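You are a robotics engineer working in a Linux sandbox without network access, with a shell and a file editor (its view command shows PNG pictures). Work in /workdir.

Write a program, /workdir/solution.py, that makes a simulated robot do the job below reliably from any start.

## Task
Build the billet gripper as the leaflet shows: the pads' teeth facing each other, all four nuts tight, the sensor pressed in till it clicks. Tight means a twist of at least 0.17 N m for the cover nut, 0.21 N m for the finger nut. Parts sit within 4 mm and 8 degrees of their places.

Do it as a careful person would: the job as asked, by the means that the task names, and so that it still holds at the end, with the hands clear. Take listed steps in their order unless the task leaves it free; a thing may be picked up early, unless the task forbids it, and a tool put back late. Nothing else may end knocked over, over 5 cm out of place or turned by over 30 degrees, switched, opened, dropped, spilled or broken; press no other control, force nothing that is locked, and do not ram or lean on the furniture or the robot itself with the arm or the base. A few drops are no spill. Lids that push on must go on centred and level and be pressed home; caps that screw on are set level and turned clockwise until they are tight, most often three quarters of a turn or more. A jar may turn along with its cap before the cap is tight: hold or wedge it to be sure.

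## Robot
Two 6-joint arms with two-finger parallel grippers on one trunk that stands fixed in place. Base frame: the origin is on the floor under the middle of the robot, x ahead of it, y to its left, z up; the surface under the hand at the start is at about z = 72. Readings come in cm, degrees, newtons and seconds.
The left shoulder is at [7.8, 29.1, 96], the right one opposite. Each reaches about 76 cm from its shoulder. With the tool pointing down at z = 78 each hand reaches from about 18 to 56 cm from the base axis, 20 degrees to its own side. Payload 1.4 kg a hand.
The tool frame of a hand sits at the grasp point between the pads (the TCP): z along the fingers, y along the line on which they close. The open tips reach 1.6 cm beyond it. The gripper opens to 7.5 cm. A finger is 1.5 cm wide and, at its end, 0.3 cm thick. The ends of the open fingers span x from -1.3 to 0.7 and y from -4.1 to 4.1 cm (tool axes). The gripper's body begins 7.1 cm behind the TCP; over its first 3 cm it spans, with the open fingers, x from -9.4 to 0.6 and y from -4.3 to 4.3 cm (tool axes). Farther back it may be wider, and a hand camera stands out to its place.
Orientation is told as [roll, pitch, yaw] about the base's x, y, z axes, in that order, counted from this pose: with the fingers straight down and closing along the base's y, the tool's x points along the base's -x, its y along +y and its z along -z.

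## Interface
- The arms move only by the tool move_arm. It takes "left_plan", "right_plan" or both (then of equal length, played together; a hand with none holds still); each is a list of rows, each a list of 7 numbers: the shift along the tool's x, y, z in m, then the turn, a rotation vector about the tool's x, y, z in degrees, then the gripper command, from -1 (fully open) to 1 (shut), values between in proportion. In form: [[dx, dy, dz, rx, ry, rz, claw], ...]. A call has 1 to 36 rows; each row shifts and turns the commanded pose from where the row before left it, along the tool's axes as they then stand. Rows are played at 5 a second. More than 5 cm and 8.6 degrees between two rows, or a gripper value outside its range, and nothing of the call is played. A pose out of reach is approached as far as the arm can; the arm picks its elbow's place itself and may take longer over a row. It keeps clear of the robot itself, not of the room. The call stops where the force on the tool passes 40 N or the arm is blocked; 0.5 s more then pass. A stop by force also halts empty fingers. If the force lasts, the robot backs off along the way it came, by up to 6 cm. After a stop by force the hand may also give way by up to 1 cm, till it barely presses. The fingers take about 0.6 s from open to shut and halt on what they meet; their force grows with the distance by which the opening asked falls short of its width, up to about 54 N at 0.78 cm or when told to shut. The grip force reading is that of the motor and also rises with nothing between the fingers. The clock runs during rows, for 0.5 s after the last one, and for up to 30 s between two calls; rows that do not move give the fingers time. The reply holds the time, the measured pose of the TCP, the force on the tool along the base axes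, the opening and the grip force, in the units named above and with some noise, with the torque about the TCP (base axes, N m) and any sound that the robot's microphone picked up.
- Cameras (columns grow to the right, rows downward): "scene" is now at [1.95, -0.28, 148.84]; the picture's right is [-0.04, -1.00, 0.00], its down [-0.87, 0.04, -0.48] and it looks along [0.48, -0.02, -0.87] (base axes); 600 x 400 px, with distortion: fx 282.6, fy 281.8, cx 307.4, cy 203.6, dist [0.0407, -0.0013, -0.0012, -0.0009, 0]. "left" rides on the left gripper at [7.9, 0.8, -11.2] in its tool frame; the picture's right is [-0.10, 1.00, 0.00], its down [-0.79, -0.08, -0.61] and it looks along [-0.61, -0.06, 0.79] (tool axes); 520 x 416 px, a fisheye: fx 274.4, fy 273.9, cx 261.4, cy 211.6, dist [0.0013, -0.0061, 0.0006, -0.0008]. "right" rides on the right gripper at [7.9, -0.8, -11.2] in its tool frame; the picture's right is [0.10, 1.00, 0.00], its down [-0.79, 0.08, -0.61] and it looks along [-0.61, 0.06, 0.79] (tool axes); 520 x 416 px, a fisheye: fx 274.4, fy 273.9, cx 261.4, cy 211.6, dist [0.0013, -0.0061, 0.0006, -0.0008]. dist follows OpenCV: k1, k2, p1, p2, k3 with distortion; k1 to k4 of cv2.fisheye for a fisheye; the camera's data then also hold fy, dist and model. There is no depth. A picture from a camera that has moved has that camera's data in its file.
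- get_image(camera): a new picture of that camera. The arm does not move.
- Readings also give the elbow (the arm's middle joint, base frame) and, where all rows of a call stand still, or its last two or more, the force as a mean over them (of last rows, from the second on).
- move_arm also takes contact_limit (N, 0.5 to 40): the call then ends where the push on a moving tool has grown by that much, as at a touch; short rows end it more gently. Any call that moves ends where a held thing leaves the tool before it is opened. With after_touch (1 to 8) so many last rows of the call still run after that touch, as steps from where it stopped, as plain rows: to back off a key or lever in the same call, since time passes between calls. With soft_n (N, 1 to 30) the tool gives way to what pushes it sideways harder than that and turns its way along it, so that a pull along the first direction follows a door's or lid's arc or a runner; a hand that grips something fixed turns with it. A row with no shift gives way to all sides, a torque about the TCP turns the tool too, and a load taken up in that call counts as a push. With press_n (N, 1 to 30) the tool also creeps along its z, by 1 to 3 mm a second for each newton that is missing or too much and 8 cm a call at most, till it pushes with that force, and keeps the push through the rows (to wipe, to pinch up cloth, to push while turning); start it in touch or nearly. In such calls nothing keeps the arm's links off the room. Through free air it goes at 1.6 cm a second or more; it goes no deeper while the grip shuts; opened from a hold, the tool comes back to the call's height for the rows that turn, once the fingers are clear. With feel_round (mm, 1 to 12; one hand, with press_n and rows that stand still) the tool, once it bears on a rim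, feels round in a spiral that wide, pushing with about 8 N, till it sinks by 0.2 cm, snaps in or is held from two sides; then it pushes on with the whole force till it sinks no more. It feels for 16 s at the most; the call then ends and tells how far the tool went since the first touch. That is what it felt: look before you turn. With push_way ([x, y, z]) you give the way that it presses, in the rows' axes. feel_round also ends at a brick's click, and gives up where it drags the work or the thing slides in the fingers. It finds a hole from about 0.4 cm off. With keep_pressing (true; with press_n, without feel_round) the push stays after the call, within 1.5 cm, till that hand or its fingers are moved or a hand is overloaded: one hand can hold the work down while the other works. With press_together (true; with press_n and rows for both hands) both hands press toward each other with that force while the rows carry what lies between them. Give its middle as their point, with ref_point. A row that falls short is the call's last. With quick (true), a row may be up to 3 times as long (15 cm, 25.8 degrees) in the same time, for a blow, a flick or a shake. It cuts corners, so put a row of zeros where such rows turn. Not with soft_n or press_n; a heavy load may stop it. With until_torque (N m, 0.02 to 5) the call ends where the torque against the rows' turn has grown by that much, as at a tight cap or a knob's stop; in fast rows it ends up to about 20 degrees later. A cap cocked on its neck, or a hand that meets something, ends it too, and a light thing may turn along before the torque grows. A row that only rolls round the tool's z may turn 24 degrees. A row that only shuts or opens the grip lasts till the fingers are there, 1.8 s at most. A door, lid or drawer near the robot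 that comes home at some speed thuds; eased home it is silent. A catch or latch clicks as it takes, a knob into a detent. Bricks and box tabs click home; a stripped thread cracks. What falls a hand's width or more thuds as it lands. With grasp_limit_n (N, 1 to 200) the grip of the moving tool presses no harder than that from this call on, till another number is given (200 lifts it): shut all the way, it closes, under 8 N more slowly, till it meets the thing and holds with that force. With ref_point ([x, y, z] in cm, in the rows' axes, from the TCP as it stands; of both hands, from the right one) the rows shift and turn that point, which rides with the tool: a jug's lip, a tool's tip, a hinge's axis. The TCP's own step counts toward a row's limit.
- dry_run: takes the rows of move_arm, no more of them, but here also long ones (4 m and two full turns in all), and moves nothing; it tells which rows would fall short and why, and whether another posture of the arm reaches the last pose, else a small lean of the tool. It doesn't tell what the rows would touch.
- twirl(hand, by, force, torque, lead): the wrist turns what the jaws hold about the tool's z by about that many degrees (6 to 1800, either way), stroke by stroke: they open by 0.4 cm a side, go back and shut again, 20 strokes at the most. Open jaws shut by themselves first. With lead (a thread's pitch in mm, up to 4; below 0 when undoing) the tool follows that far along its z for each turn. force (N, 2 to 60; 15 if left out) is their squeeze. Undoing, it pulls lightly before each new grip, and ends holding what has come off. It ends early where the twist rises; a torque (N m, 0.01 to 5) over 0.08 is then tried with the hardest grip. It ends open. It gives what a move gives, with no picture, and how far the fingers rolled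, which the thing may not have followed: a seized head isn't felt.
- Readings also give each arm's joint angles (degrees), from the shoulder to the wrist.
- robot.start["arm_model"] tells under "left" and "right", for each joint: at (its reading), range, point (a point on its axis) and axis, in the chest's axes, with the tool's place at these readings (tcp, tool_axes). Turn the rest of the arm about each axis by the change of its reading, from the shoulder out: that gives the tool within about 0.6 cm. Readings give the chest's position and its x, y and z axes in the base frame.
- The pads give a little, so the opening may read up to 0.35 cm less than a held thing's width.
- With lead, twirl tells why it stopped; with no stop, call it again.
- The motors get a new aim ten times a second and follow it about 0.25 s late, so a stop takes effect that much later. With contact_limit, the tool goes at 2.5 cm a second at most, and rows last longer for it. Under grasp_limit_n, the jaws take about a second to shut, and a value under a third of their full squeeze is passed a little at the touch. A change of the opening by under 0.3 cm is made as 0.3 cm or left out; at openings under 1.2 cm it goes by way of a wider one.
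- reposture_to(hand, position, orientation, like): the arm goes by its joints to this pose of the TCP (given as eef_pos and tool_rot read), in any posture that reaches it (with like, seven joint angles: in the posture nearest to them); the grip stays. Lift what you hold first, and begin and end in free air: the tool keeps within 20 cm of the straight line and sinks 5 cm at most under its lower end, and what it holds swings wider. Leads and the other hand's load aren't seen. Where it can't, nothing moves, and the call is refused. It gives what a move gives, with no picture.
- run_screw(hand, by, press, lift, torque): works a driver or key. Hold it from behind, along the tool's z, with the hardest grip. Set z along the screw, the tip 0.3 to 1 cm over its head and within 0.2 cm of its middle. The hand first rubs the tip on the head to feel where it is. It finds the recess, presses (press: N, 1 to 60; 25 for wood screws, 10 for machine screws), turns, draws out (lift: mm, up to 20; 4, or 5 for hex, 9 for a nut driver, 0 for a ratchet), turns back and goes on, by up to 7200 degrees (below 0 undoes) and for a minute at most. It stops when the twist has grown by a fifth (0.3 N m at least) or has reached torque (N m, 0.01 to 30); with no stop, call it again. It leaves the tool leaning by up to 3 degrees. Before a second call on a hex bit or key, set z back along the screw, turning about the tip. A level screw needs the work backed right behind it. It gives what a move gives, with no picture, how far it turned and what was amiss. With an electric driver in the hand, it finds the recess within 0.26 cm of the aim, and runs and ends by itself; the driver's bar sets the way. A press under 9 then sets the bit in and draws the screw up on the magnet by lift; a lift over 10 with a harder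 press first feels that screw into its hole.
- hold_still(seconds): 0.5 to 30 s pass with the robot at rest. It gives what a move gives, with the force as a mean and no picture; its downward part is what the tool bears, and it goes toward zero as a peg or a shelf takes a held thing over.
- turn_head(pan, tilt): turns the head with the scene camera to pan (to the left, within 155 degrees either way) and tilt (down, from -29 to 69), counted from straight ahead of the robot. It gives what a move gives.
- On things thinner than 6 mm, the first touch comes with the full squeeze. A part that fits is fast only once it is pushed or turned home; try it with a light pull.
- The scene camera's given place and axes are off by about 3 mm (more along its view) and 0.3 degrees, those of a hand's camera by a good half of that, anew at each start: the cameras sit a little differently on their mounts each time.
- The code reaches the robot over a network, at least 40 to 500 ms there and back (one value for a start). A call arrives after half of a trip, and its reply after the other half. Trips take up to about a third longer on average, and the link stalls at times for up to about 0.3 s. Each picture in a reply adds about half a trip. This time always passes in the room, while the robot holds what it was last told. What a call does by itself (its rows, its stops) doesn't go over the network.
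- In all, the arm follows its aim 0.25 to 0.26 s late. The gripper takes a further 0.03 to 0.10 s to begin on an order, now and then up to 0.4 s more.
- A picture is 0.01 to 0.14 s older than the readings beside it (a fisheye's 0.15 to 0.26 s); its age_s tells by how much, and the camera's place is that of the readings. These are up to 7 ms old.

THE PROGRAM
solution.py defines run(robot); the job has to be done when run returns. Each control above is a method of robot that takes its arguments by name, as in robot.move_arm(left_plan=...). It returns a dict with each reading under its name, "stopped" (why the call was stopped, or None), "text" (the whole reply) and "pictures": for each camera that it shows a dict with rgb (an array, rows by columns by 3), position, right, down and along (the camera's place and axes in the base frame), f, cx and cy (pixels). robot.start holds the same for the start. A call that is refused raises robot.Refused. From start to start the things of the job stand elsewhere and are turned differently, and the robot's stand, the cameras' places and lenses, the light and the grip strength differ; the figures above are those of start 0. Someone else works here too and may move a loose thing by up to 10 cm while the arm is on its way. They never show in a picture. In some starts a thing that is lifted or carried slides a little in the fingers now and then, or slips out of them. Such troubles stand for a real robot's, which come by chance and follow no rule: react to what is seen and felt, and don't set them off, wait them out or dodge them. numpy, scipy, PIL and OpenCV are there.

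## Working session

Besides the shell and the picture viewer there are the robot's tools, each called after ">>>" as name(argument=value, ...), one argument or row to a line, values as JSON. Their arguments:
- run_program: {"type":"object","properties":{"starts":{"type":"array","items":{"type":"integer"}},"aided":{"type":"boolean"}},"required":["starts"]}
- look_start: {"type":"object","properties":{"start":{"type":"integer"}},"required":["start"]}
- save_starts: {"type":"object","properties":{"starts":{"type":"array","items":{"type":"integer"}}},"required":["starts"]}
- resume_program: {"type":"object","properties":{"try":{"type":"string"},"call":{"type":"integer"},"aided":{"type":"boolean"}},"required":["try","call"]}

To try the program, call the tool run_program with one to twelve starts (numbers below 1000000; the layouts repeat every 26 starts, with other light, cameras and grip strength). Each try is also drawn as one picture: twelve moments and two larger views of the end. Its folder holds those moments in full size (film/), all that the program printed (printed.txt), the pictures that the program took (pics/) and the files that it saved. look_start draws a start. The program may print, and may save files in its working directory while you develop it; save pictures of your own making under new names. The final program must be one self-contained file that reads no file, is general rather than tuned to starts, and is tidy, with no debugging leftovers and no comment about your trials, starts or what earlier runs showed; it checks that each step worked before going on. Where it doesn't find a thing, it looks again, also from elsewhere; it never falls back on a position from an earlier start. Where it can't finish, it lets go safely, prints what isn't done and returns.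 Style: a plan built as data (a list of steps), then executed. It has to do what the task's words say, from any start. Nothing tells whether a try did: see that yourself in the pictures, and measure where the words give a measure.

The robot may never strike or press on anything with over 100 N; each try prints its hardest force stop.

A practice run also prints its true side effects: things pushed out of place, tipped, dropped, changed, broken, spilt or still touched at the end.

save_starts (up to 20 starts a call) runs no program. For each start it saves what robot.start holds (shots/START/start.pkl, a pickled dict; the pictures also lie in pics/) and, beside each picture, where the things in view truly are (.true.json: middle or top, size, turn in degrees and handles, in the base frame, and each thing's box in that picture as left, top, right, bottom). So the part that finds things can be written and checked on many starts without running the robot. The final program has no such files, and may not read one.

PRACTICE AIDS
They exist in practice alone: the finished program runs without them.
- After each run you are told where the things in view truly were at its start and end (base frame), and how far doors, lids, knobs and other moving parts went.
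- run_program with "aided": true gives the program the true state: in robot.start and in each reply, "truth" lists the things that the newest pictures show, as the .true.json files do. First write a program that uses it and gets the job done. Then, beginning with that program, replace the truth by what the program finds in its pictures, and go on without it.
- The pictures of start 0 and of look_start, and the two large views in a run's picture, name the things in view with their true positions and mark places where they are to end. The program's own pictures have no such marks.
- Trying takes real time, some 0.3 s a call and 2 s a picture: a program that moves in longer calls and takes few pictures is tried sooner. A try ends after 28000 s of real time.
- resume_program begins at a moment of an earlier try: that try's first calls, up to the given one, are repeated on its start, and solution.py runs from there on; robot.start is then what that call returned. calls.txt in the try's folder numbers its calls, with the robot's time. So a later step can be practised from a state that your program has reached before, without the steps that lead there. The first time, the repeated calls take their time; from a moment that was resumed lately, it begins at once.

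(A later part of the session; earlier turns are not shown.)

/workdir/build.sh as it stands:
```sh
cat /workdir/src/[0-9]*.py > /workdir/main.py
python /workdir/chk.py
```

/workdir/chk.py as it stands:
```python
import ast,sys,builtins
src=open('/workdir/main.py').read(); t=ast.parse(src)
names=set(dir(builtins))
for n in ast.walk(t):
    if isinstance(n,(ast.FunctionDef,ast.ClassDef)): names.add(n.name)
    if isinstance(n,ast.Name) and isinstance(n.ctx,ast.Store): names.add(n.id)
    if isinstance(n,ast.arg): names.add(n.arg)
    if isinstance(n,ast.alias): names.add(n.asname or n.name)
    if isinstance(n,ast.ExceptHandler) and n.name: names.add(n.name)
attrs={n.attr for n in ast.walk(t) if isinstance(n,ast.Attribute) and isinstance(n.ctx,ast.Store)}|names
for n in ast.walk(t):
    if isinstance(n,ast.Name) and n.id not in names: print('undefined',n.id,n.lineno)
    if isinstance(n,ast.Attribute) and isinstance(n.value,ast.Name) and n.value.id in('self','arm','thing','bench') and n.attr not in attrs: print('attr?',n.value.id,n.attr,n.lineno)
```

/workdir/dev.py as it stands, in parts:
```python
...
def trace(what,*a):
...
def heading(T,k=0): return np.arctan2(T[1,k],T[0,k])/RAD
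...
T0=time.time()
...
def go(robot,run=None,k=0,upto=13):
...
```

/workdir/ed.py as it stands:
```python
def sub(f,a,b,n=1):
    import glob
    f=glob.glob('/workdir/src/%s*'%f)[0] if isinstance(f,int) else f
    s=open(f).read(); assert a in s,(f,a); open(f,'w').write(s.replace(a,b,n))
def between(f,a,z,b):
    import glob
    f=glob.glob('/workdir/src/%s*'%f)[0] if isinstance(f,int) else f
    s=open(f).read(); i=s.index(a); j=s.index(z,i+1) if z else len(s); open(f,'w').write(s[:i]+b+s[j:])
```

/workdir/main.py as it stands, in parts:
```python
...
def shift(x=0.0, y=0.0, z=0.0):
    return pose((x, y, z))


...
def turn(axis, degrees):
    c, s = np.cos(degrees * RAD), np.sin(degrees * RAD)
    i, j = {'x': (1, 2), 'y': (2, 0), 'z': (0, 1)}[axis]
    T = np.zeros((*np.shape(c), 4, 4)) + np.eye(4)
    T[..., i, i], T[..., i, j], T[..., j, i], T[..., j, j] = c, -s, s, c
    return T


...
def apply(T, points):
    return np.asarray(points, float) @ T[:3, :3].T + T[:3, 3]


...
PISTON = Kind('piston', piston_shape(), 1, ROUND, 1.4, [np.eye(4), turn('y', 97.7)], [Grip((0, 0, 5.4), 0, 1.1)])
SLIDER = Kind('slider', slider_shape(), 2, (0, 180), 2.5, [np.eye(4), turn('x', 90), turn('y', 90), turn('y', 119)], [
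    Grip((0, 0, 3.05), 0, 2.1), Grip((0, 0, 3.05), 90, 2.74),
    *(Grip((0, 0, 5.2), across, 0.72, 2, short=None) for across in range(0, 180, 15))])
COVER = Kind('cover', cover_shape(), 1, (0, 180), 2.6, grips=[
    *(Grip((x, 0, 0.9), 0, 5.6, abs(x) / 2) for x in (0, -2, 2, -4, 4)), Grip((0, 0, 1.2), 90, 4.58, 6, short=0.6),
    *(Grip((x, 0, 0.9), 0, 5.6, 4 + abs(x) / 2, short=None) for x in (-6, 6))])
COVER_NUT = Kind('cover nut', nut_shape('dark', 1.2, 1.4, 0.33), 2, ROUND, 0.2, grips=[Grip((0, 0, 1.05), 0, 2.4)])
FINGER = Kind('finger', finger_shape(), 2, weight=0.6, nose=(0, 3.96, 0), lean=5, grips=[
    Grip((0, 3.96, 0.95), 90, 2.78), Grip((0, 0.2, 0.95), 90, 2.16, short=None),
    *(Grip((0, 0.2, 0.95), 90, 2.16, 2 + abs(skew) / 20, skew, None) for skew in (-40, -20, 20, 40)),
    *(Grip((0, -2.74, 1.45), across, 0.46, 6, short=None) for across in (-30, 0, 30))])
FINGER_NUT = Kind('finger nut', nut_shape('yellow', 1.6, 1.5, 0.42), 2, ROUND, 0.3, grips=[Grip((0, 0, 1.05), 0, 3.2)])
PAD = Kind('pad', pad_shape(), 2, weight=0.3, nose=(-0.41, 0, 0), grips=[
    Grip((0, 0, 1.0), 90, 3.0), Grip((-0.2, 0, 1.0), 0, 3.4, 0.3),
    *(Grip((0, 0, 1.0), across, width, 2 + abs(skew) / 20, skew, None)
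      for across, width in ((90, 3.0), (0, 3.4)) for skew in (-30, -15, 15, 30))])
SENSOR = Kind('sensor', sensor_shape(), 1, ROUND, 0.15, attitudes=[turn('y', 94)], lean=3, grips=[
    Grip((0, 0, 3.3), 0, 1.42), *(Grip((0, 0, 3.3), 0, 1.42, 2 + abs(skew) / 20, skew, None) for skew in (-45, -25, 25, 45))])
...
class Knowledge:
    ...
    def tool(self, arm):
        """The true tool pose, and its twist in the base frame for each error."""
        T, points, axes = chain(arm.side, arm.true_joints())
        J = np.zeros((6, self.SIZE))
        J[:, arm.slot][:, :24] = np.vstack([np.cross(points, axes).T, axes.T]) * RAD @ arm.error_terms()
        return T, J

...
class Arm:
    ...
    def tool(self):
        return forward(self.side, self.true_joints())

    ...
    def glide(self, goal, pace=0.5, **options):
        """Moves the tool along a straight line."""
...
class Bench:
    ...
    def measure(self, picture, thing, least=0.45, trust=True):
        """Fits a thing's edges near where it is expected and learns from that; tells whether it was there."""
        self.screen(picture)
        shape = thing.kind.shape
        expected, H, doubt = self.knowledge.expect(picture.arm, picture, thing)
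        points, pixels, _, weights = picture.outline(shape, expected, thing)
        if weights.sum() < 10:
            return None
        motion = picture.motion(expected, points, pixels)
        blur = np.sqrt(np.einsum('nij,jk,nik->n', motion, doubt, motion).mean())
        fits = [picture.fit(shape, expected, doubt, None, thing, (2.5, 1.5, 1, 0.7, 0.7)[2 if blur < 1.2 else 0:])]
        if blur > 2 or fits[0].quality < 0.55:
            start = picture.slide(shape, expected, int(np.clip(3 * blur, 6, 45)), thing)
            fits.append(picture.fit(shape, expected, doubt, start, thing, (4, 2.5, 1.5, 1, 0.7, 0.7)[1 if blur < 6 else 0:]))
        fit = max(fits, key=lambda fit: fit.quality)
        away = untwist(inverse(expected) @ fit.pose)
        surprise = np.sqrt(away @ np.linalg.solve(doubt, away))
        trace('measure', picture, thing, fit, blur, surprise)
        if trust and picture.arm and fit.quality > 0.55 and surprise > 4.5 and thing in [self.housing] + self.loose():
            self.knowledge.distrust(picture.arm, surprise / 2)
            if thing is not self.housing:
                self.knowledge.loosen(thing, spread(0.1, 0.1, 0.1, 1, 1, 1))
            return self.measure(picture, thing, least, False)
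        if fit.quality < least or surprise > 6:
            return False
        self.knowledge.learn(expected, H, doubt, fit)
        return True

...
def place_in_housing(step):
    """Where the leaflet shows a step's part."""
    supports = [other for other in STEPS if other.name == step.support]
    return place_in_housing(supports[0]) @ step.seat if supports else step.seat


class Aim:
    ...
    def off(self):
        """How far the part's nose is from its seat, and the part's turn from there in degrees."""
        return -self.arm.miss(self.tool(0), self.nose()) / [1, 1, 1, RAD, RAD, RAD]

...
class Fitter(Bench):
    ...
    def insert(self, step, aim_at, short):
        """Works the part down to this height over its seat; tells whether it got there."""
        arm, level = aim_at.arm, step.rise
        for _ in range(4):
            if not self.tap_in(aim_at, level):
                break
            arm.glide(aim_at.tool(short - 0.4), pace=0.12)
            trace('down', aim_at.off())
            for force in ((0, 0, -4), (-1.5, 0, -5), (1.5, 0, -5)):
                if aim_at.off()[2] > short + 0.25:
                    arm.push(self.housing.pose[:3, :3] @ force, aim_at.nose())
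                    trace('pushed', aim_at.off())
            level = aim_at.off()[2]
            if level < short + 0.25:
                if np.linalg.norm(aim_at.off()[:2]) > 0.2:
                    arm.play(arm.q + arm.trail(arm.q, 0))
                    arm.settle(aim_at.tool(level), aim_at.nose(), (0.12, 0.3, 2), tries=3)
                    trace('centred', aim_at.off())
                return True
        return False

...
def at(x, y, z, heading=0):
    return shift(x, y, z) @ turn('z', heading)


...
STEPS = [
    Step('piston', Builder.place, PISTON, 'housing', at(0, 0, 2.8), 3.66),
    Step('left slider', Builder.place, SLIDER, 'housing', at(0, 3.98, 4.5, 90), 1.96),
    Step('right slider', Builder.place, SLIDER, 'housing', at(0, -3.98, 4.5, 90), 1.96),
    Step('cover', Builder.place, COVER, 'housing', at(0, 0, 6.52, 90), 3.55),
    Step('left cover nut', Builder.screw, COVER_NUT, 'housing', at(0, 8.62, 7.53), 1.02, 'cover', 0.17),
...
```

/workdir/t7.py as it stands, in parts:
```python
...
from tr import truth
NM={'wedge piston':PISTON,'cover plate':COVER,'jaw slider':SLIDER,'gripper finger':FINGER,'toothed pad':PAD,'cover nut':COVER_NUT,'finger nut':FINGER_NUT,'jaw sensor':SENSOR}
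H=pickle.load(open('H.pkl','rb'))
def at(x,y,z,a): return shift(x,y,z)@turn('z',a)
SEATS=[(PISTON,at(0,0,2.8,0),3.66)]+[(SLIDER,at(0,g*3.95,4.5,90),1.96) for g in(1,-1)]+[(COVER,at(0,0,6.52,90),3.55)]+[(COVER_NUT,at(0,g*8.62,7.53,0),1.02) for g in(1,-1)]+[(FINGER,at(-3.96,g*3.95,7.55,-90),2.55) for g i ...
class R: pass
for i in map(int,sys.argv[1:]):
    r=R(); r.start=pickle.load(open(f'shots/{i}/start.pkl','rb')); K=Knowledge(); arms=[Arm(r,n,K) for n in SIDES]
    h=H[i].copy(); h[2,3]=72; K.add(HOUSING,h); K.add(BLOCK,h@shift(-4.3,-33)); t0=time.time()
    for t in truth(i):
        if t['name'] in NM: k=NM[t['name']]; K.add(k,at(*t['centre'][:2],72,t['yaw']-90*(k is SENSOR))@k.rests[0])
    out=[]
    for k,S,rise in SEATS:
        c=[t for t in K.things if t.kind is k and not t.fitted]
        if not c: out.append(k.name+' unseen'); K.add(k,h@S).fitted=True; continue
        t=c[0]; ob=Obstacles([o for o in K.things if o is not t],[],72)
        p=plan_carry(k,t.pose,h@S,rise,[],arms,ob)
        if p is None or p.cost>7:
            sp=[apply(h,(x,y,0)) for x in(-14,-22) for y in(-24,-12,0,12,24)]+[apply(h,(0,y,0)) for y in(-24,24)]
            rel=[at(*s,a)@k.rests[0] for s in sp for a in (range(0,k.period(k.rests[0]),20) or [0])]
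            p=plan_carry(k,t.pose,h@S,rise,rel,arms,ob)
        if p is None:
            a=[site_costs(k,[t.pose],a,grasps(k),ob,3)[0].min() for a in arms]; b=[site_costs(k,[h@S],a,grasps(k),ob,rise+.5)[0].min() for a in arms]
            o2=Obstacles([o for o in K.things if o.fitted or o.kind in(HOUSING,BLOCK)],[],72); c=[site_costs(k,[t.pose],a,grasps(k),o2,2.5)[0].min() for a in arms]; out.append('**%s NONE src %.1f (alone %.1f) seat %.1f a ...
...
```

```bash
cd /workdir && cat > e1.py <<'E'
from ed import *
sub(9,"at(0, 0, 6.52, 90), 3.55)","at(0, 0, 6.52, 90), 3.1)")
sub(6,"        if weights.sum() < 10:","        if weights.sum() < (50 if thing is self.housing else 10):")
sub(7,"""            arm.glide(aim_at.tool(short - 0.4), pace=0.12)
            trace('down', aim_at.off())
""","""            while aim_at.off()[2] > short + 0.15:
                before = aim_at.off()[2]
                arm.glide(aim_at.tool(max(before - 1.5, short - 0.4)), pace=0.12)
                trace('down', aim_at.off())
                if aim_at.off()[2] > before - 1:
                    break
""")
open('dev.py','a').write('''
NM={'wedge piston':PISTON,'cover plate':COVER,'jaw slider':SLIDER,'gripper finger':FINGER,'toothed pad':PAD,'cover nut':COVER_NUT,'finger nut':FINGER_NUT,'jaw sensor':SENSOR}
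def verdict():
    r=SPY[0]; r.get_image(camera='scene'); T=r.truth or []
    c=[t for t in T if t['name']=='cover plate']
    if not c: return 'no cover seen'
    h=min((shift(*c[0]['centre'][:2],72)@turn('z',a) for a in (0,-45,45)),key=lambda h:abs((heading(h)+90-c[0]['yaw']+90)%180-90)); out=[]
    for s in STEPS:
        p=apply(h@place_in_housing(s),s.kind.middle); o=[np.array(t['centre'])-p for t in T if NM.get(t['name']) is s.kind]
        d=min(o,key=np.linalg.norm) if o else None
        if d is None or np.linalg.norm(d)>.22: out.append('%s %s'%(s.name,'unseen' if d is None else d.round(1)))
    return '; '.join(out)
def full(robot,*a,**k):
    import resource
    keep=sys.stdout; sys.stdout=open('log.txt','w',buffering=1)
    try: go(robot,*a,**k); v=verdict()
    except Exception: traceback.print_exc(file=sys.stdout); v='CRASH '+traceback.format_exc()[-300:]
    sys.stdout.close(); sys.stdout=keep
    L=[l.strip()[:110] for l in open('log.txt') if l.startswith(('Trouble','Not done','The hands'))]
    print('\\n'.join(L[:8])); print('OFF:',v,'| cpu %.0f real %.0f MB %.0f'%(time.process_time(),time.time()-T0,resource.getrusage(0).ru_maxrss/1e3))
''')
E
python e1.py && sh build.sh; cat > solution.py <<'E'
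import sys; sys.path.insert(0,'/workdir')
from dev import *
def run(robot):
    full(robot)
E
```

```text
(no output)
```

>>> run_program(
  starts=[1,2,3,5,6,7,8,9,10,11],
  aided=true,
)

```text
start 1: the program ran to its end; ended at 1020 s after 524 calls; force stops 0; side effects: none; picture: runs/041_start1/film.png
truly, at the start (base frame, cm): wedge piston middle [56.5, 19.2, 75.4], turned 70.0 degrees; cover plate middle [68.3, 39.0, 72.5], turned 95.0 degrees; jaw slider middle [30.3, -1.3, 74.8], turned 127.0 degrees; gripper finger middle [39.2, 33.9, 72.8], turned 96.0 degrees; toothed pad middle [57.1, -17.6, 72.8], turned 52.0 degrees; jaw slider middle [35.4, -19.6, 74.8], turned 38.0 degrees; gripper finger middle [40.9, 23.9, 72.8], turned -169.0 degrees; toothed pad middle [54.3, -27.2, 72.8], turned 115.0 degrees; cover nut middle [36.6, 4.2, 72.7], turned 148.0 degrees; finger nut middle [50.9, -14.1, 72.7], turned -34.0 degrees; cover nut middle [41.4, -24.7, 72.7], turned 177.0 degrees; finger nut middle [39.1, -4.4, 72.7], turned 12.0 degrees; jaw sensor middle [37.5, -11.1, 72.8], turned -90.0 degrees
truly, at the end (base frame, cm): wedge piston middle [50.8, 4.0, 78.2], turned 53.0 degrees; cover plate middle [50.8, 4.0, 79.1], turned 90.0 degrees; jaw slider middle [50.9, 0.0, 79.4], turned -90.0 degrees; gripper finger middle [31.8, 3.0, 72.8], turned -20.0 degrees; toothed pad middle [57.1, -17.6, 72.8], turned 52.0 degrees; jaw slider middle [50.8, 8.0, 79.4], turned 90.0 degrees; gripper finger middle [46.8, 8.0, 80.3], turned -90.0 degrees; toothed pad middle [54.3, -27.2, 72.8], turned 115.0 degrees; cover nut middle [50.8, 12.6, 80.3], turned -166.0 degrees; finger nut middle [50.9, -14.1, 72.7], turned -34.0 degrees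; cover nut middle [50.8, -4.6, 80.3], turned -163.0 degrees; finger nut middle [39.1, -4.4, 72.7], turned 12.0 degrees; jaw sensor middle [37.5, -11.1, 72.8], turned -90.0 degrees; leaflet middle [73.3, 3.7, 85.3], turned -97.0 degrees
Trouble: the left hand falls short of its goal.
Trouble: the left hand falls short of its goal.
Trouble: the left hand falls short of its goal.
Trouble: the left hand falls short of its goal.
Not done: right finger, left finger nut, right finger nut, left pad, right pad, sensor (gave up after 4 tries)
The hands could not be put away: the left hand falls short of its goal.
OFF: right finger [-0.   8.  -0.1]; left finger nut [-11.7 -12.4  -9.1]; right finger nut [-11.7  -4.4  -9.1]; left pad [ 14.  -25.2  -8.1]; right pad [ 14.  -18.   -8.1]; sensor [-9.2 -6.9 -6. ] | cpu 68 real 523 MB 724

start 2: the program ran to its end; ended at 4201 s after 2929 calls; force stops 0; side effects: none; picture: runs/041_start2/film.png
truly, at the start (base frame, cm): wedge piston middle [60.2, 24.7, 75.4], turned -122.0 degrees; cover plate middle [39.0, 44.0, 72.5], turned 175.0 degrees; jaw slider middle [61.2, -0.6, 74.8], turned 127.0 degrees; gripper finger middle [36.5, 26.5, 72.8], turned 140.0 degrees; toothed pad middle [51.2, -8.0, 72.8], turned -100.0 degrees; jaw slider middle [38.3, -25.3, 74.8], turned 48.0 degrees; gripper finger middle [56.8, 37.0, 72.8], turned 106.0 degrees; toothed pad middle [58.5, -28.3, 72.8], turned -116.0 degrees; cover nut middle [62.4, 12.1, 72.7], turned 141.0 degrees; finger nut middle [35.1, -14.8, 72.7], turned 116.0 degrees; cover nut middle [37.7, 17.7, 72.7], turned 149.0 degrees; finger nut middle [40.3, 0.6, 72.7], turned -36.0 degrees; jaw sensor middle [44.0, -14.4, 72.8], turned -147.0 degrees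; short billet middle [39.8, -47.5, 73.6], turned -87.0 degrees; short billet middle [39.8, -56.0, 73.6], turned -94.0 degrees; short billet middle [52.8, -47.5, 73.6], turned 88.0 degrees
truly, at the end (base frame, cm): wedge piston middle [50.8, 9.0, 78.2], turned -149.0 degrees; cover plate middle [50.9, 9.0, 79.1], turned 90.0 degrees; jaw slider middle [50.8, 5.3, 79.4], turned 90.0 degrees; gripper finger middle [46.9, 13.0, 80.4], turned -90.0 degrees; toothed pad middle [43.2, 12.6, 80.9], turned -92.0 degrees; jaw slider middle [50.8, 13.0, 79.4], turned 90.0 degrees; gripper finger middle [46.8, 5.3, 80.4], turned -90.0 degrees; toothed pad middle [43.2, 5.6, 80.9], turned 90.0 degrees; cover nut middle [50.8, 0.4, 80.3], turned 166.0 degrees; finger nut middle [50.7, 13.0, 81.9], turned -126.0 degrees; cover nut middle [50.8, 17.6, 80.3], turned -155.0 degrees; finger nut middle [50.7, 5.3, 81.9], turned 55.0 degrees; jaw sensor middle [46.7, 0.8, 78.8], turned 106.0 degrees; short billet middle [39.8, -56.0, 73.6], turned -94.0 degrees; short billet middle [39.8, -47.5, 73.6], turned -87.0 degrees; short billet middle [52.8, -56.0, 73.6], turned -92.0 degrees
Trouble: the left cover nut does not take the thread.
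Trouble: the right hand was stopped: stopped in row 5 (right hand): the held thing left the tool; the commande
Trouble: the right finger nut does not take the thread.
Trouble: the left hand was stopped: stopped in row 5 (left hand): the held thing left the tool; the commanded 
Trouble: the right pad stays off to one side.
OFF: right slider [-0.1  0.3  0.1]; right finger [-0.1  0.3  0. ]; left finger nut [-0.2  0.   0.1]; right finger nut [-0.2  0.3  0.1] | cpu 137 real 1870 MB 933

start 3: the program ran to its end; ended at 2648 s after 1560 calls; force stops 1, the hardest at 40 N; side effects: none; picture: runs/041_start3/film.png
truly, at the start (base frame, cm): wedge piston middle [45.3, 18.2, 75.4], turned 107.0 degrees; cover plate middle [57.9, 32.5, 72.5], turned -64.0 degrees; jaw slider middle [71.9, -1.2, 74.8], turned 99.0 degrees; gripper finger middle [37.8, 22.4, 72.8], turned -34.0 degrees; toothed pad middle [64.5, -33.0, 72.8], turned -13.0 degrees; jaw slider middle [70.6, -16.5, 74.8], turned 92.0 degrees; gripper finger middle [67.5, 13.3, 72.8], turned 31.0 degrees; toothed pad middle [55.2, -13.2, 72.8], turned 101.0 degrees; cover nut middle [38.1, 2.1, 72.7], turned 152.0 degrees; finger nut middle [34.1, -21.4, 72.7], turned -177.0 degrees; cover nut middle [47.7, -17.5, 72.7], turned -34.0 degrees; finger nut middle [44.6, -26.3, 72.7], turned 42.0 degrees; jaw sensor middle [44.6, -2.0, 72.8], turned -144.0 degrees; short billet middle [44.8, -52.5, 73.6], turned -87.0 degrees; short billet middle [44.8, -61.0, 73.6], turned -94.0 degrees; short billet middle [57.8, -52.5, 73.6], turned 88.0 degrees
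truly, at the end (base frame, cm): 
Trouble: the left hand was stopped on its way: stopped in row 11 (left hand): the force on the tool passed its
Trouble: the left finger nut does not take the thread.
Trouble: the left hand was stopped on its way: stopped in row 19 (left hand): the held thing left the tool; th
Trouble: the left finger nut does not take the thread.
Trouble: the left finger nut does not take the thread.
Not done: left finger nut, right finger nut, left pad, right pad, sensor (gave up after 4 tries).
OFF: left finger nut [-4.4 14.  -9. ]; right finger nut [-4.4 22.  -9. ]; left pad [  7.1 -20.8  -8.1]; right pad [  7.1 -13.6  -8.1]; sensor [-15.9  -9.1  -6. ] | cpu 165 real 1234 MB 678

start 5: the program ran to its end; ended at 660 s after 360 calls; force stops 0; side effects: bg cover nut1 is still touched; picture: runs/041_start5/film.png
truly, at the start (base frame, cm): wedge piston middle [44.1, 23.0, 75.4], turned -108.0 degrees; cover plate middle [58.5, 39.3, 72.5], turned 75.0 degrees; jaw slider middle [39.7, 6.8, 74.8], turned -98.0 degrees; gripper finger middle [45.5, 36.7, 72.8], turned -114.0 degrees; toothed pad middle [42.0, -2.3, 72.8], turned -177.0 degrees; jaw slider middle [70.3, -15.4, 74.8], turned -15.0 degrees; gripper finger middle [35.0, 40.4, 72.8], turned -173.0 degrees; toothed pad middle [41.6, -27.0, 72.8], turned -25.0 degrees; cover nut middle [36.0, 21.4, 72.7], turned -93.0 degrees; finger nut middle [63.2, -4.0, 72.7], turned -171.0 degrees; cover nut middle [47.5, -28.0, 72.7], turned 21.0 degrees; finger nut middle [38.0, -14.9, 72.7], turned -60.0 degrees; jaw sensor middle [45.9, 6.4, 72.8], turned -135.0 degrees; short billet middle [44.8, -42.5, 73.6], turned -87.0 degrees; short billet middle [44.8,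 -51.0, 73.6], turned -94.0 degrees; short billet middle [57.8, -42.5, 73.6], turned 88.0 degrees
truly, at the end (base frame, cm): wedge piston middle [55.8, 14.0, 78.2], turned -112.0 degrees; cover plate middle [55.9, 13.9, 79.1], turned -90.0 degrees; jaw slider middle [55.8, 18.0, 79.4], turned -90.0 degrees; gripper finger middle [45.5, 36.7, 72.8], turned -114.0 degrees; toothed pad middle [42.0, -2.3, 72.8], turned -177.0 degrees; jaw slider middle [55.8, 10.2, 79.4], turned 90.0 degrees; gripper finger middle [35.0, 40.4, 72.8], turned -173.0 degrees; toothed pad middle [41.6, -27.0, 72.8], turned -25.0 degrees; cover nut middle [55.8, 22.6, 80.3], turned -69.0 degrees; finger nut middle [63.2, -4.0, 72.7], turned -171.0 degrees; cover nut middle [47.9, -25.2, 75.6], turned 18.0 degrees; finger nut middle [38.0, -14.9, 72.7], turned -60.0 degrees; jaw sensor middle [40.9, 12.1, 72.8], turned 27.0 degrees; short billet middle [44.8, -42.5, 73.6], turned -87.0 degrees; short billet middle [57.8, -42.5, 73.6], turned 88.0 degrees; short billet middle [44.8, -51.0, 73.6], turned -94.0 degrees
Trouble: the cover nut is not seen in the hand.
Trouble: the cover nut is not seen in the hand.
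Trouble: the cover nut is not seen in the hand.
Trouble: the cover nut is not seen in the hand.
Not done: right cover nut, left finger, right finger, left finger nut, right finger nut, left pad, right pad, 
The hands could not be put away: the cover nut is not seen in the hand.
OFF: right slider [-0.1  0.3  0.1]; right cover nut [-0.1 17.3  0.1]; left finger [-6.4 18.8 -7.6]; right finger [-6.4 26.8 -7.6]; left finger nut [  7.3 -21.9  -9.1]; right finger nut [  7.3 -13.9  -9.1]; left pad [ -6.2 -19.8  -8.1]; right pad [ -6.2 -12.6  -8.1]; sensor [-10.9   6.4  -6. ] | cpu 58 real 401 MB 533

start 6: the program ran to its end; ended at 2670 s after 1678 calls; force stops 0; side effects: none; picture: runs/041_start6/film.png
truly, at the start (base frame, cm): wedge piston middle [29.7, 28.1, 75.4], turned -68.0 degrees; cover plate middle [55.7, 34.0, 72.5], turned 0.0 degrees; jaw slider middle [64.3, 2.8, 74.8], turned 179.0 degrees; gripper finger middle [37.4, 46.5, 72.8], turned -103.0 degrees; toothed pad middle [57.2, -10.6, 72.8], turned 14.0 degrees; jaw slider middle [38.2, -23.3, 74.8], turned 104.0 degrees; gripper finger middle [40.0, 21.6, 72.8], turned 168.0 degrees; toothed pad middle [53.9, -17.3, 72.8], turned 80.0 degrees; cover nut middle [38.8, -13.4, 72.7], turned -64.0 degrees; finger nut middle [29.0, 16.9, 72.7], turned -70.0 degrees; cover nut middle [60.7, -26.9, 72.7], turned 1.0 degrees; finger nut middle [35.4, -5.3, 72.7], turned -33.0 degrees; jaw sensor middle [75.6, -15.6, 72.8], turned -17.0 degrees; short billet middle [39.8, -47.5, 73.6], turned -87.0 degrees; short billet middle [39.8, -56.0, 73.6], turned -94.0 degrees; short billet middle [52.8, -47.5, 73.6], turned 88.0 degrees
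truly, at the end (base frame, cm): wedge piston middle [50.8, 9.0, 78.2], turned -50.0 degrees; cover plate middle [50.8, 9.0, 79.1], turned -90.0 degrees; gripper finger middle [46.8, 13.1, 80.4], turned -91.0 degrees; toothed pad middle [43.1, 5.6, 80.9], turned 89.0 degrees; gripper finger middle [46.8, 5.2, 80.4], turned -91.0 degrees; toothed pad middle [43.0, 12.8, 80.9], turned -92.0 degrees; cover nut middle [50.8, 17.6, 80.3], turned 7.0 degrees; finger nut middle [50.7, 5.2, 81.9], turned 7.0 degrees; cover nut middle [50.8, 0.4, 80.3], turned 38.0 degrees; finger nut middle [50.7, 13.0, 81.9], turned 26.0 degrees; jaw sensor middle [75.6, -15.6, 72.8], turned -17.0 degrees; short billet middle [39.8, -56.0, 73.6], turned -94.0 degrees; short billet middle [39.8, -47.5, 73.6], turned -87.0 degrees; short billet middle [52.8, -56.0, 73.6], turned -92.0 degrees; short billet middle [52.8, -47.5, 73.6], turned 88.0 degrees
Trouble: the left slider does not go in.
Trouble: the right pad stays off to one side.
Trouble: no sensor is within reach.
Trouble: no sensor is within reach.
Trouble: no sensor is within reach.
Trouble: no sensor is within reach.
Not done: sensor (gave up after 4 tries).
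OFF: left slider unseen; right slider unseen; right finger nut [-0.1  0.2  0.1]; left pad [-0.1  0.2  0. ]; sensor [ 28.9 -16.4  -6. ] | cpu 164 real 1259 MB 919

start 7: the program ran to its end; ended at 3389 s after 2347 calls; force stops 0; side effects: bg finger nut1 is still touched; picture: runs/041_start7/film.png
truly, at the start (base frame, cm): wedge piston middle [58.7, 17.6, 75.4], turned 70.0 degrees; cover plate middle [66.2, 28.8, 72.5], turned 7.0 degrees; jaw slider middle [28.7, -2.4, 74.8], turned -13.0 degrees; gripper finger middle [32.7, 32.0, 72.8], turned -15.0 degrees; toothed pad middle [64.1, -7.2, 72.8], turned -105.0 degrees; jaw slider middle [37.2, -30.6, 74.8], turned 157.0 degrees; gripper finger middle [39.1, -8.0, 72.8], turned 33.0 degrees; toothed pad middle [59.5, -18.4, 72.8], turned -101.0 degrees; cover nut middle [44.5, -16.7, 72.7], turned 113.0 degrees; finger nut middle [33.4, -37.0, 72.7], turned 146.0 degrees; cover nut middle [51.8, -16.9, 72.7], turned -15.0 degrees; finger nut middle [52.5, -28.8, 72.7], turned -169.0 degrees; jaw sensor middle [37.9, -23.3, 72.8], turned -143.0 degrees
truly, at the end (base frame, cm): wedge piston middle [50.8, -0.9, 78.2], turned 56.0 degrees; cover plate middle [50.8, -0.9, 79.1], turned -90.0 degrees; jaw slider middle [50.8, 3.1, 79.4], turned 90.0 degrees; gripper finger middle [46.9, 3.1, 80.4], turned -90.0 degrees; toothed pad middle [45.8, -25.0, 72.8], turned -179.0 degrees; jaw slider middle [50.7, -5.0, 79.4], turned 90.0 degrees; gripper finger middle [46.8, -5.1, 80.3], turned -90.0 degrees; toothed pad middle [59.5, -18.4, 72.8], turned -101.0 degrees; cover nut middle [50.8, 7.6, 80.3], turned 119.0 degrees; finger nut middle [33.4, -37.0, 72.7], turned 146.0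 degrees; cover nut middle [50.8, -9.6, 80.3], turned 7.0 degrees; finger nut middle [50.9, 3.1, 82.7], turned -106.0 degrees; jaw sensor middle [37.9, -23.3, 72.8], turned -143.0 degrees; leaflet middle [79.6, -2.9, 85.3], turned -91.0 degrees; short billet middle [39.8, -57.5, 73.6], turned -87.0 degrees; short billet middle [39.8, -66.0, 73.6], turned -94.0 degrees
Trouble: the left finger nut does not take the thread.
Trouble: the left finger nut does not take the thread.
Trouble: the left finger nut does not take the thread.
Trouble: the left finger nut does not take the thread.
Not done: left finger nut, right finger nut, left pad, right pad, sensor (gave up after 4 tries).
The hands could not be put away: the left hand falls short of its goal.
OFF: right finger [-0.  -0.2 -0.1]; left finger nut [0.1 0.  0.9]; right finger nut [0.1 8.  0.9]; left pad [ 16.4 -21.1  -8.1]; right pad [  2.7 -20.5  -8.1]; sensor [ -8.8 -14.2  -6. ] | cpu 108 real 1764 MB 768

start 8: the program ran to its end; ended at 416 s after 218 calls; force stops 0; side effects: none; picture: runs/041_start8/film.png
truly, at the start (base frame, cm): wedge piston middle [44.9, 16.3, 75.4], turned -136.0 degrees; cover plate middle [60.7, 52.6, 72.5], turned -89.0 degrees; jaw slider middle [61.9, -15.4, 74.8], turned 58.0 degrees; gripper finger middle [50.7, 50.2, 72.8], turned 13.0 degrees; toothed pad middle [43.2, 0.3, 72.8], turned -119.0 degrees; jaw slider middle [62.6, -22.0, 74.8], turned -148.0 degrees; gripper finger middle [42.8, 34.2, 72.8], turned -165.0 degrees; toothed pad middle [55.3, -12.4, 72.8], turned 29.0 degrees; cover nut middle [68.2, -1.4, 72.7], turned -164.0 degrees; finger nut middle [36.4, -6.8, 72.7], turned 14.0 degrees; cover nut middle [66.6, 22.7, 72.7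], turned 149.0 degrees; finger nut middle [46.3, -14.5, 72.7], turned -152.0 degrees; jaw sensor middle [37.6, -16.9, 72.8], turned 50.0 degrees; short billet middle [44.8, -42.5, 73.6], turned -87.0 degrees; short billet middle [44.8, -51.0, 73.6], turned -94.0 degrees; short billet middle [57.8, -42.5, 73.6], turned 88.0 degrees
truly, at the end (base frame, cm): wedge piston middle [55.8, 14.0, 78.2], turned -134.0 degrees; cover plate middle [60.7, 52.6, 72.5], turned -89.0 degrees; jaw slider middle [55.8, 10.0, 79.4], turned 90.0 degrees; gripper finger middle [50.7, 50.2, 72.8], turned 13.0 degrees; toothed pad middle [43.2, 0.3, 72.8], turned -119.0 degrees; jaw slider middle [55.8, 17.8, 79.4], turned -90.0 degrees; gripper finger middle [42.8, 34.2, 72.8], turned -165.0 degrees; toothed pad middle [55.3, -12.4, 72.8], turned 29.0 degrees; cover nut middle [68.2, -1.4, 72.7], turned -164.0 degrees; finger nut middle [36.4, -6.8, 72.7], turned 14.0 degrees; cover nut middle [66.6, 22.7, 72.7], turned 149.0 degrees; finger nut middle [46.3, -14.5, 72.7], turned -152.0 degrees; jaw sensor middle [37.6, -16.9, 72.8], turned 50.0 degrees; short billet middle [44.8, -51.0, 73.6], turned -94.0 degrees; short billet middle [44.8, -42.5, 73.6], turned -87.0 degrees; short billet middle [57.8, -51.0, 73.6], turned -92.0 degrees
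Trouble: the left hand was stopped: stopped in row 5 (left hand): the held thing left the tool; the commanded 
Trouble: no cover is within reach.
Trouble: no cover is within reach.
Trouble: no cover is within reach.
Trouble: no cover is within reach.
Not done: cover, left cover nut, right cover nut, left finger, right finger, left finger nut, right finger nut
OFF: piston [ -4.9 -38.6   0. ]; left slider [ -4.9 -38.8   0.1]; right slider [ -4.9 -30.8   0.1]; cover [ 0.   0.  -6.5]; left cover nut [  5.9 -38.5  -7.5]; right cover nut [  5.9 -21.3  -7.5]; left finger [-6.  -6.4 -7.6]; right finger [-6.   1.6 -7.6]; left finger nut [-24.3 -63.4  -9.1]; right finger nut [-24.3 -55.4  -9.1]; left pad [ -9.8 -55.9  -8.1]; right pad [ -9.8 -48.7  -8.1]; sensor [-19.  -61.3  -6. ] | cpu 72 real 305 MB 604

start 9: the program ran to its end; ended at 3910 s after 2727 calls; force stops 0; side effects: none; picture: runs/041_start9/film.png
truly, at the start (base frame, cm): wedge piston middle [46.3, 12.5, 75.4], turned -45.0 degrees; cover plate middle [50.4, 42.4, 72.5], turned 39.0 degrees; jaw slider middle [67.0, 10.4, 74.8], turned -88.0 degrees; gripper finger middle [65.9, 37.6, 72.8], turned 170.0 degrees; toothed pad middle [40.6, -12.5, 72.8], turned 139.0 degrees; jaw slider middle [67.2, -2.3, 74.8], turned -53.0 degrees; gripper finger middle [43.9, 22.7, 72.8], turned 33.0 degrees; toothed pad middle [36.6, -0.6, 72.8], turned -25.0 degrees; cover nut middle [37.4, -26.8, 72.7], turned -143.0 degrees; finger nut middle [45.6, -3.6, 72.7], turned 130.0 degrees; cover nut middle [40.5, 9.0, 72.7], turned -101.0 degrees; finger nut middle [58.4, -22.6, 72.7], turned 84.0 degrees; jaw sensor middle [50.6, -20.2, 72.8], turned 29.0 degrees; short billet middle [44.8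, -52.5, 73.6], turned -87.0 degrees; short billet middle [44.8, -61.0, 73.6], turned -94.0 degrees; short billet middle [57.8, -52.5, 73.6], turned 88.0 degrees
truly, at the end (base frame, cm): wedge piston middle [55.8, 4.1, 78.2], turned -45.0 degrees; cover plate middle [55.9, 4.0, 79.1], turned -90.0 degrees; jaw slider middle [55.8, 7.9, 79.4], turned -90.0 degrees; gripper finger middle [51.8, 0.1, 80.3], turned -90.0 degrees; toothed pad middle [40.6, -12.5, 72.8], turned 139.0 degrees; jaw slider middle [55.8, 0.1, 79.4], turned -90.0 degrees; gripper finger middle [51.8, 8.0, 80.3], turned -90.0 degrees; toothed pad middle [36.6, -0.6, 72.8], turned -25.0 degrees; cover nut middle [55.8, -4.6, 80.3], turned -118.0 degrees; finger nut middle [45.6, -3.6, 72.7], turned 130.0 degrees; cover nut middle [55.8, 12.6, 80.3], turned -82.0 degrees; finger nut middle [60.5, 22.3, 72.7], turned 130.0 degrees; jaw sensor middle [50.6, -20.2, 72.8], turned 29.0 degrees; short billet middle [44.8, -52.5, 73.6], turned -87.0 degrees; short billet middle [44.8, -61.0, 73.6], turned -94.0 degrees; short billet middle [57.8, -52.5, 73.6], turned 88.0 degrees
Trouble: the left finger nut does not take the thread.
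Trouble: the left finger nut does not take the thread.
Trouble: the left finger nut does not take the thread.
Trouble: the left finger nut does not take the thread.
Not done: left finger nut, right finger nut, left pad, right pad, sensor (gave up after 4 tries).
OFF: left finger nut [ 4.6 14.3 -9.1]; right finger nut [-10.3  -3.6  -9.1]; left pad [-11.6  -8.2  -8.1]; right pad [-11.6  -1.   -8.1]; sensor [ -1.2 -16.   -6. ] | cpu 128 real 1962 MB 694

start 10: the program ran to its end; ended at 1822 s after 880 calls; force stops 0; side effects: none; picture: runs/041_start10/film.png
truly, at the start (base frame, cm): wedge piston middle [60.6, -38.4, 75.4], turned 41.0 degrees; cover plate middle [74.1, -22.0, 72.5], turned -20.0 degrees; jaw slider middle [42.2, -60.9, 74.8], turned 66.0 degrees; gripper finger middle [57.6, -6.9, 72.8], turned 87.0 degrees; toothed pad middle [15.9, -49.2, 72.8], turned 105.0 degrees; jaw slider middle [29.4, -50.7, 74.8], turned -46.0 degrees; gripper finger middle [53.7, -20.4, 72.8], turned -122.0 degrees; toothed pad middle [55.4, -50.1, 72.8], turned -52.0 degrees; cover nut middle [37.9, -55.0, 72.7], turned -150.0 degrees; finger nut middle [33.4, -22.6, 72.7], turned 18.0 degrees; cover nut middle [30.8, -34.7, 72.7], turned 82.0 degrees; finger nut middle [6.9, -62.4, 72.7], turned 44.0 degrees; jaw sensor middle [50.5, -54.6, 72.8], turned 53.0 degrees; short billet middle [-1.9, -72.3, 73.6], turned -132.0 degrees; short billet middle [7.3, -81.5, 73.6], turned 43.0 degrees; short billet middle [-7.9, -78.3, 73.6], turned -139.0 degrees
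truly, at the end (base frame, cm): wedge piston middle [45.9, -40.2, 78.2], turned 40.0 degrees; cover plate middle [45.9, -40.2, 79.1], turned 45.0 degrees; jaw slider middle [48.6, -37.3, 79.4], turned 44.0 degrees; gripper finger middle [40.2, -40.2, 80.4], turned -136.0 degrees; toothed pad middle [38.0, -37.2, 80.9], turned 44.0 degrees; jaw slider middle [43.0, -43.0, 79.4], turned 45.0 degrees; gripper finger middle [45.8, -34.5, 80.4], turned -135.0 degrees; toothed pad middle [43.0, -32.2, 80.9], turned -136.0 degrees; cover nut middle [51.9, -34.1, 80.3], turned -72.0 degrees; finger nut middle [48.6, -37.3, 81.9], turned 45.0 degrees; cover nut middle [39.7, -46.2, 80.3], turned 146.0 degrees; finger nut middle [43.0, -42.9, 81.9], turned 163.0 degrees; jaw sensor middle [37.1, -43.1, 78.8], turned 60.0 degrees; short billet middle [-1.9, -72.3, 73.6], turned -132.0 degrees; short billet middle [7.3, -81.5, 73.6], turned 43.0 degrees
Trouble: the right finger nut does not take the thread.
OFF:  | cpu 111 real 889 MB 990

start 11: the program ran to its end; ended at 1935 s after 912 calls; force stops 0; side effects: none; picture: runs/041_start11/film.png
truly, at the start (base frame, cm): wedge piston middle [36.9, -14.4, 75.4], turned -85.0 degrees; cover plate middle [64.2, 20.9, 72.5], turned 34.0 degrees; jaw slider middle [40.1, -21.3, 74.8], turned -37.0 degrees; gripper finger middle [44.1, 32.6, 72.8], turned 129.0 degrees; toothed pad middle [33.0, -1.4, 72.8], turned 18.0 degrees; jaw slider middle [49.7, -29.7, 74.8], turned 136.0 degrees; gripper finger middle [45.9, 18.1, 72.8], turned 129.0 degrees; toothed pad middle [41.6, -48.2, 72.8], turned -134.0 degrees; cover nut middle [40.3, 1.5, 72.7], turned 42.0 degrees; finger nut middle [40.7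, -31.1, 72.7], turned -177.0 degrees; cover nut middle [33.9, -26.7, 72.7], turned 84.0 degrees; finger nut middle [58.9, -46.9, 72.7], turned -23.0 degrees; jaw sensor middle [32.6, -35.2, 72.8], turned 156.0 degrees
truly, at the end (base frame, cm): wedge piston middle [50.8, -6.0, 78.2], turned -82.0 degrees; cover plate middle [50.8, -6.0, 79.1], turned -90.0 degrees; jaw slider middle [50.8, -2.0, 79.4], turned -90.0 degrees; gripper finger middle [46.8, -2.0, 80.4], turned -91.0 degrees; toothed pad middle [43.2, -9.6, 80.9], turned 90.0 degrees; jaw slider middle [50.8, -9.9, 79.4], turned 91.0 degrees; gripper finger middle [46.8, -10.0, 80.4], turned -89.0 degrees; toothed pad middle [43.1, -2.4, 80.9], turned -92.0 degrees; cover nut middle [50.8, 2.6, 80.3], turned 58.0 degrees; finger nut middle [50.7, -2.0, 81.9], turned -135.0 degrees; cover nut middle [50.8, -14.6, 80.3], turned 136.0 degrees; finger nut middle [50.7, -9.9, 81.9], turned 36.0 degrees; jaw sensor middle [46.7, -14.2, 78.8], turned 105.0 degrees; short billet middle [39.8, -62.5, 73.6], turned -87.0 degrees; short billet middle [39.8, -71.0, 73.6], turned -94.0 degrees; short billet middle [52.8, -62.5, 73.6], turned 88.0 degrees

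OFF:  | cpu 93 real 899 MB 629
```

```bash
cd /workdir; for s in 7 9; do echo == $s; awk '/saved 8/{f=1} f' runs/041_start$s/log.txt | cut -c1-150 | head -42; done; grep -c " tap " runs/041_start*/log.txt
```

```text
== 7
== saved 8 at call 516 time 1056.7 real 577
   TRUE gripper finger [46.8, 2.9, 80.3] -90.0 5
   TRUE gripper finger [46.8, -5.1, 80.3] -90.0 6
#518 carry finger nut right 0.97 final Grip(point=(0, 0, 1.05), across=0, width=3.2, cost=0, skew=0, short=0) 30.0 29.94
#524 pick miss [-0.    0.03  0.01 -0.41 -0.15  0.02]
#525 closed 3.02 3.2
#527 stroke 30.23 [75 -5] 50
#531 hover [-0.31 -0.32  1.6  -0.64  0.78 -0.03]
#532 lower [-0.02 -0.14  1.6  -0.1   0.08 -0.05]
#533 own [-0.02 -0.15  1.59 -0.22  0.12 -0.06]
#537 tap [0. 0.] [0.05 0.05 0.05] [0.06 0.01 0.03] [ 0.11  0.05  1.33  0.04 -0.05  0.03]
#540 tap [-0.04  0.04] [0.01 0.08 0.21] [0.07 0.01 0.12] [0.12 0.05 1.32 0.37 0.23 0.12]
#546 tap [ 0.01 -0.08] [0.08 0.01 0.06] [0.05 0.07 0.14] [0.1  0.11 1.33 0.32 0.19 0.14]
#547 tap [0.06 0.08] [0.05 0.07 0.14] [0.07 0.06 0.22] [0.13 0.1  1.31 0.37 0.23 0.22]
#553 tap [-0.12 -0.02] [0.06 0.1  0.18] [0.13 0.1  0.12] [0.18 0.14 1.33 0.32 0.28 0.12]
#559 tap [ 0.11 -0.07] [ 0.19  0.04 -0.01] [0.15 0.1  0.15] [0.2  0.15 1.33 0.15 0.11 0.15]
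#565 tap [-0.04  0.14] [0.1  0.19 0.3 ] [0.11 0.19 0.27] [0.17 0.23 1.36 0.54 0.17 0.27]
#571 tap [-0.07 -0.14] [0.18 0.08 0.18] [0.13 0.14 0.17] [0.19 0.18 1.35 0.3  0.21 0.17]
#576 tap [0.16 0.06] [0.19 0.11 0.09] [0.16 0.18 0.27] [0.22 0.23 1.35 0.43 0.06 0.27]
#582 tap [-0.17  0.07] [0.11 0.23 0.39] [0.13 0.28 0.44] [0.19 0.32 1.37 0.86 0.2  0.44]
#588 tap [ 0.08 -0.17] [ 0.27  0.06 -0.08] [ 0.27  0.09 -0.04] [ 0.33  0.13  1.33  0.17 -0.16 -0.04]
#594 tap [0.06 0.19] [0.16 0.25 0.31] [0.14 0.28 0.28] [0.2  0.32 1.36 0.81 0.15 0.28]
#600 tap [-0.18 -0.1 ] [ 0.06 -0.    0.08] [0.08 0.1  0.17] [0.14 0.14 1.34 0.31 0.2  0.17]
#604 tap [ 0.21 -0.05] [ 0.17 -0.01 -0.06] [0.13 0.04 0.05] [ 0.19  0.08  1.34 -0.03  0.06  0.05]
#610 tap [-0.13  0.18] [-0.01  0.24  0.5 ] [0.01 0.28 0.53] [0.07 0.31 1.32 0.78 0.54 0.53]
#616 tap [-0.03 -0.23] [ 0.23 -0.07 -0.41] [ 0.22  0.01 -0.35] [ 0.28  0.06  1.36 -0.32 -0.26 -0.35]
#620 tap [0.18 0.15] [ 0.17  0.09 -0.09] [ 0.2   0.06 -0.22] [ 0.26  0.1   1.34  0.05 -0.17 -0.22]
#626 tap [-0.25  0.01] [-0.06  0.21  0.37] [-0.01  0.24  0.34] [0.05 0.29 1.35 0.8  0.52 0.34]
#632 tap [ 0.18 -0.18] [ 0.25 -0.07 -0.35] [ 0.19 -0.04 -0.33] [ 0.26  0.01  1.4  -0.31 -0.27 -0.33]
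#635 tap [-0.01  0.26] [0.03 0.26 0.25] [0.04 0.24 0.22] [0.11 0.29 1.37 0.68 0.4  0.22]
#641 tap [-0.17 -0.21] [ 0.14  0.04 -0.12] [ 0.15  0.08 -0.04] [ 0.22  0.13  1.38  0.13  0.14 -0.04]
#647 tap [0.27 0.04] [ 0.19  0.09 -0.18] [ 0.17  0.14 -0.11] [ 0.23  0.18  1.33  0.19 -0.04 -0.11]
#653 tap [-0.23  0.16] [-0.01  0.31  0.38] [0.02 0.31 0.37] [0.09 0.35 1.38 1.   0.57 0.37]
#659 tap [ 0.06 -0.28] [ 0.32 -0.06 -0.47] [ 0.27 -0.01 -0.39] [ 0.33  0.04  1.37 -0.44 -0.27 -0.39]
  #661 r sees slider q0.49 n46 blur 1.5 surprise 1.9
#661 hover [-0.12  0.03  1.82 -0.54  0.93  0.04]
#662 lower [-0.21 -0.06  1.36 -0.52  0.8   0.03]
#663 own [-0.24 -0.06  1.33 -0.59  0.92  0.07]
#669 tap [0. 0.] [-0.06  0.02 -0.06] [-0.05  0.04  0.02] [-0.07  0.03  0.96 -0.22  0.49  0.02]
#673 tap [-0.04  0.04] [-0.07  0.02  0.01] [-0.09  0.02  0.  ] [-0.1   0.02  1.   -0.22  0.47  0.  ]
#680 tap [ 0.01 -0.08] [-0.06 -0.05 -0.13] [-0.07 -0.04 -0.14] [-0.09 -0.05  0.98 -0.33  0.5  -0.14]
#689 tap [0.06 0.08] [ 0.39  0.31 -0.11] [ 0.36  0.29 -0.11] [ 0.42  0.33  1.33  0.48 -0.52 -0.11]
== 9
== saved 8 at call 580 time 1175.4 real 619
   TRUE gripper finger [51.8, 0.1, 80.3] -89.0 6
   TRUE gripper finger [51.8, 8.0, 80.3] -90.0 6
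  #582 r sees housing q0.71 n206 blur 1.3 surprise 5.1
#582 carry finger nut right 2.43 final Grip(point=(0, 0, 1.05), across=0, width=3.2, cost=0, skew=0, short=0) 45.01 45.01
  #584 r sees housing q0.72 n174 blur 1.4 surprise 4.5
#590 pick miss [0.02 0.01 0.19 0.32 0.1  0.  ]
#591 closed 3.07 3.2
#593 stroke 45.16 [75  0] 45
#597 hover [-0.29 -0.65  1.62 -0.31  1.35 -0.05]
#598 lower [-0.02 -0.38  1.49 -0.22  0.55 -0.14]
#599 own [-0.05 -0.38  1.48 -0.21  0.67 -0.1 ]
#606 tap [0. 0.] [-0.04  0.01 -0.16] [-0.09  0.06 -0.08] [-0.12  0.04  0.91 -0.5  -0.05 -0.08]
#610 tap [-0.04  0.04] [-0.09  0.05 -0.09] [-0.08  0.07 -0.2 ] [-0.11  0.05  0.89 -0.33 -0.17 -0.2 ]
#615 tap [ 0.01 -0.08] [-0.02 -0.05 -0.28] [ 0.07  0.09 -0.18] [ 0.09  0.1   1.15 -0.19 -0.5  -0.18]
#620 tap [0.06 0.08] [ 0.03  0.08 -0.22] [ 0.06  0.08 -0.29] [ 0.02  0.05  0.87 -0.7   0.09 -0.29]
#626 tap [-0.12 -0.02] [-0.08  0.03 -0.26] [-0.08  0.1  -0.27] [-0.11  0.08  0.91 -0.37 -0.11 -0.27]
#635 tap [ 0.11 -0.07] [ 0.07 -0.21 -0.86] [ 0.16 -0.1  -0.82] [ 0.19 -0.08  1.22 -0.71 -0.86 -0.82]
#641 tap [-0.04  0.14] [ 0.    0.14 -0.06] [-0.05  0.24  0.1 ] [-0.01  0.26  1.23  0.05 -0.35  0.1 ]
#647 tap [-0.07 -0.14] [-0.01 -0.1  -0.66] [-0.03  0.02 -0.53] [-0.06 -0.    0.88 -0.65 -0.41 -0.53]
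#653 tap [0.16 0.06] [ 0.17 -0.01 -0.66] [ 0.22  0.12 -0.67] [ 0.25  0.14  1.22 -0.41 -0.9  -0.67]
#659 tap [-0.17  0.07] [-0.11  0.07 -0.13] [-0.11  0.01 -0.11] [-0.15 -0.01  0.87 -0.81  0.07 -0.11]
#667 tap [ 0.08 -0.17] [ 0.01 -0.21 -0.83] [ 0.07 -0.11 -0.86] [ 0.04 -0.13  0.89 -1.35 -0.25 -0.86]
#672 tap [0.06 0.19] [ 0.04  0.15 -0.31] [ 0.07  0.21 -0.32] [ 0.1   0.24  1.24 -0.09 -0.88 -0.32]
#678 tap [-0.18 -0.1 ] [-0.18 -0.13 -0.54] [-0.04  0.   -0.6 ] [-0.07 -0.02  0.9  -0.96 -0.06 -0.6 ]
#687 tap [ 0.21 -0.05] [ 0.12 -0.12 -1.12] [ 0.11 -0.07 -1.08] [ 0.08 -0.09  0.91 -0.92 -0.54 -1.08]
#693 tap [-0.13  0.18] [-0.17  0.18 -0.21] [-0.13  0.26 -0.2 ] [-0.1   0.28  1.25  0.07 -0.35 -0.2 ]
#697 tap [-0.03 -0.23] [-0.03 -0.24 -1.08] [-0.02 -0.09 -0.98] [-0.05 -0.11  0.91 -0.96 -0.06 -0.98]
#706 tap [0.18 0.15] [ 0.12  0.19 -0.68] [ 0.08  0.18 -0.64] [ 0.06  0.16  0.95 -0.21 -0.57 -0.64]
#711 tap [-0.25  0.01] [-0.19  0.02 -0.59] [-0.11  0.   -0.74] [-0.08  0.03  1.24 -0.32 -0.44 -0.74]
#718 tap [ 0.18 -0.18] [ 0.17 -0.13 -1.36] [ 0.37  0.02 -1.47] [ 0.4   0.05  1.25 -0.54 -1.26 -1.47]
#723 tap [-0.01  0.26] [ 0.04  0.3  -0.64] [ 0.08  0.38 -0.59] [ 0.11  0.4   1.19  0.12 -0.73 -0.59]
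#729 tap [-0.17 -0.21] [-0.14 -0.13 -1.22] [-0.11 -0.04 -1.23] [-0.13 -0.06  0.93 -0.93  0.09 -1.23]
#738 tap [0.27 0.04] [ 0.23 -0.13 -1.82] [ 0.2  -0.04 -1.72] [ 0.25 -0.01  1.29 -0.63 -0.74 -1.72]
#745 tap [-0.23  0.16] [-0.14  0.15 -0.63] [-0.15  0.22 -0.53] [-0.18  0.21  0.93 -0.1   0.16 -0.53]
#754 tap [ 0.06 -0.28] [-0.03 -0.28 -1.8 ] [ 0.02 -0.17 -1.74] [-0.   -0.19  0.92 -1.23 -0.04 -1.74]
#756 hover [-0.23 -0.3   1.26 -0.58  0.54  0.08]
#757 lower [-0.26 -0.21  1.24 -0.5   0.57 -0.01]
#758 own [-0.21 -0.28  1.26 -0.42  0.47 -0.07]
#766 tap [0. 0.] [-0.14 -0.05  0.19] [-0.11 -0.06  0.15] [-0.08 -0.04  1.19 -0.23  0.56  0.15]
#773 tap [-0.04  0.04] [-0.04  0.04  0.19] [0.02 0.14 0.18] [ 0.06  0.17  1.24  0.16 -0.01  0.18]
#780 tap [ 0.01 -0.08] [-0.04 -0.07 -0.07] [0.02 0.03 0.02] [ 0.06  0.06  1.25 -0.03 -0.07  0.02]
runs/041_start1/log.txt:11
runs/041_start10/log.txt:21
runs/041_start11/log.txt:19
runs/041_start2/log.txt:304
runs/041_start3/log.txt:127
runs/041_start5/log.txt:6
runs/041_start6/log.txt:125
runs/041_start7/log.txt:300
runs/041_start8/log.txt:4
runs/041_start9/log.txt:297
```

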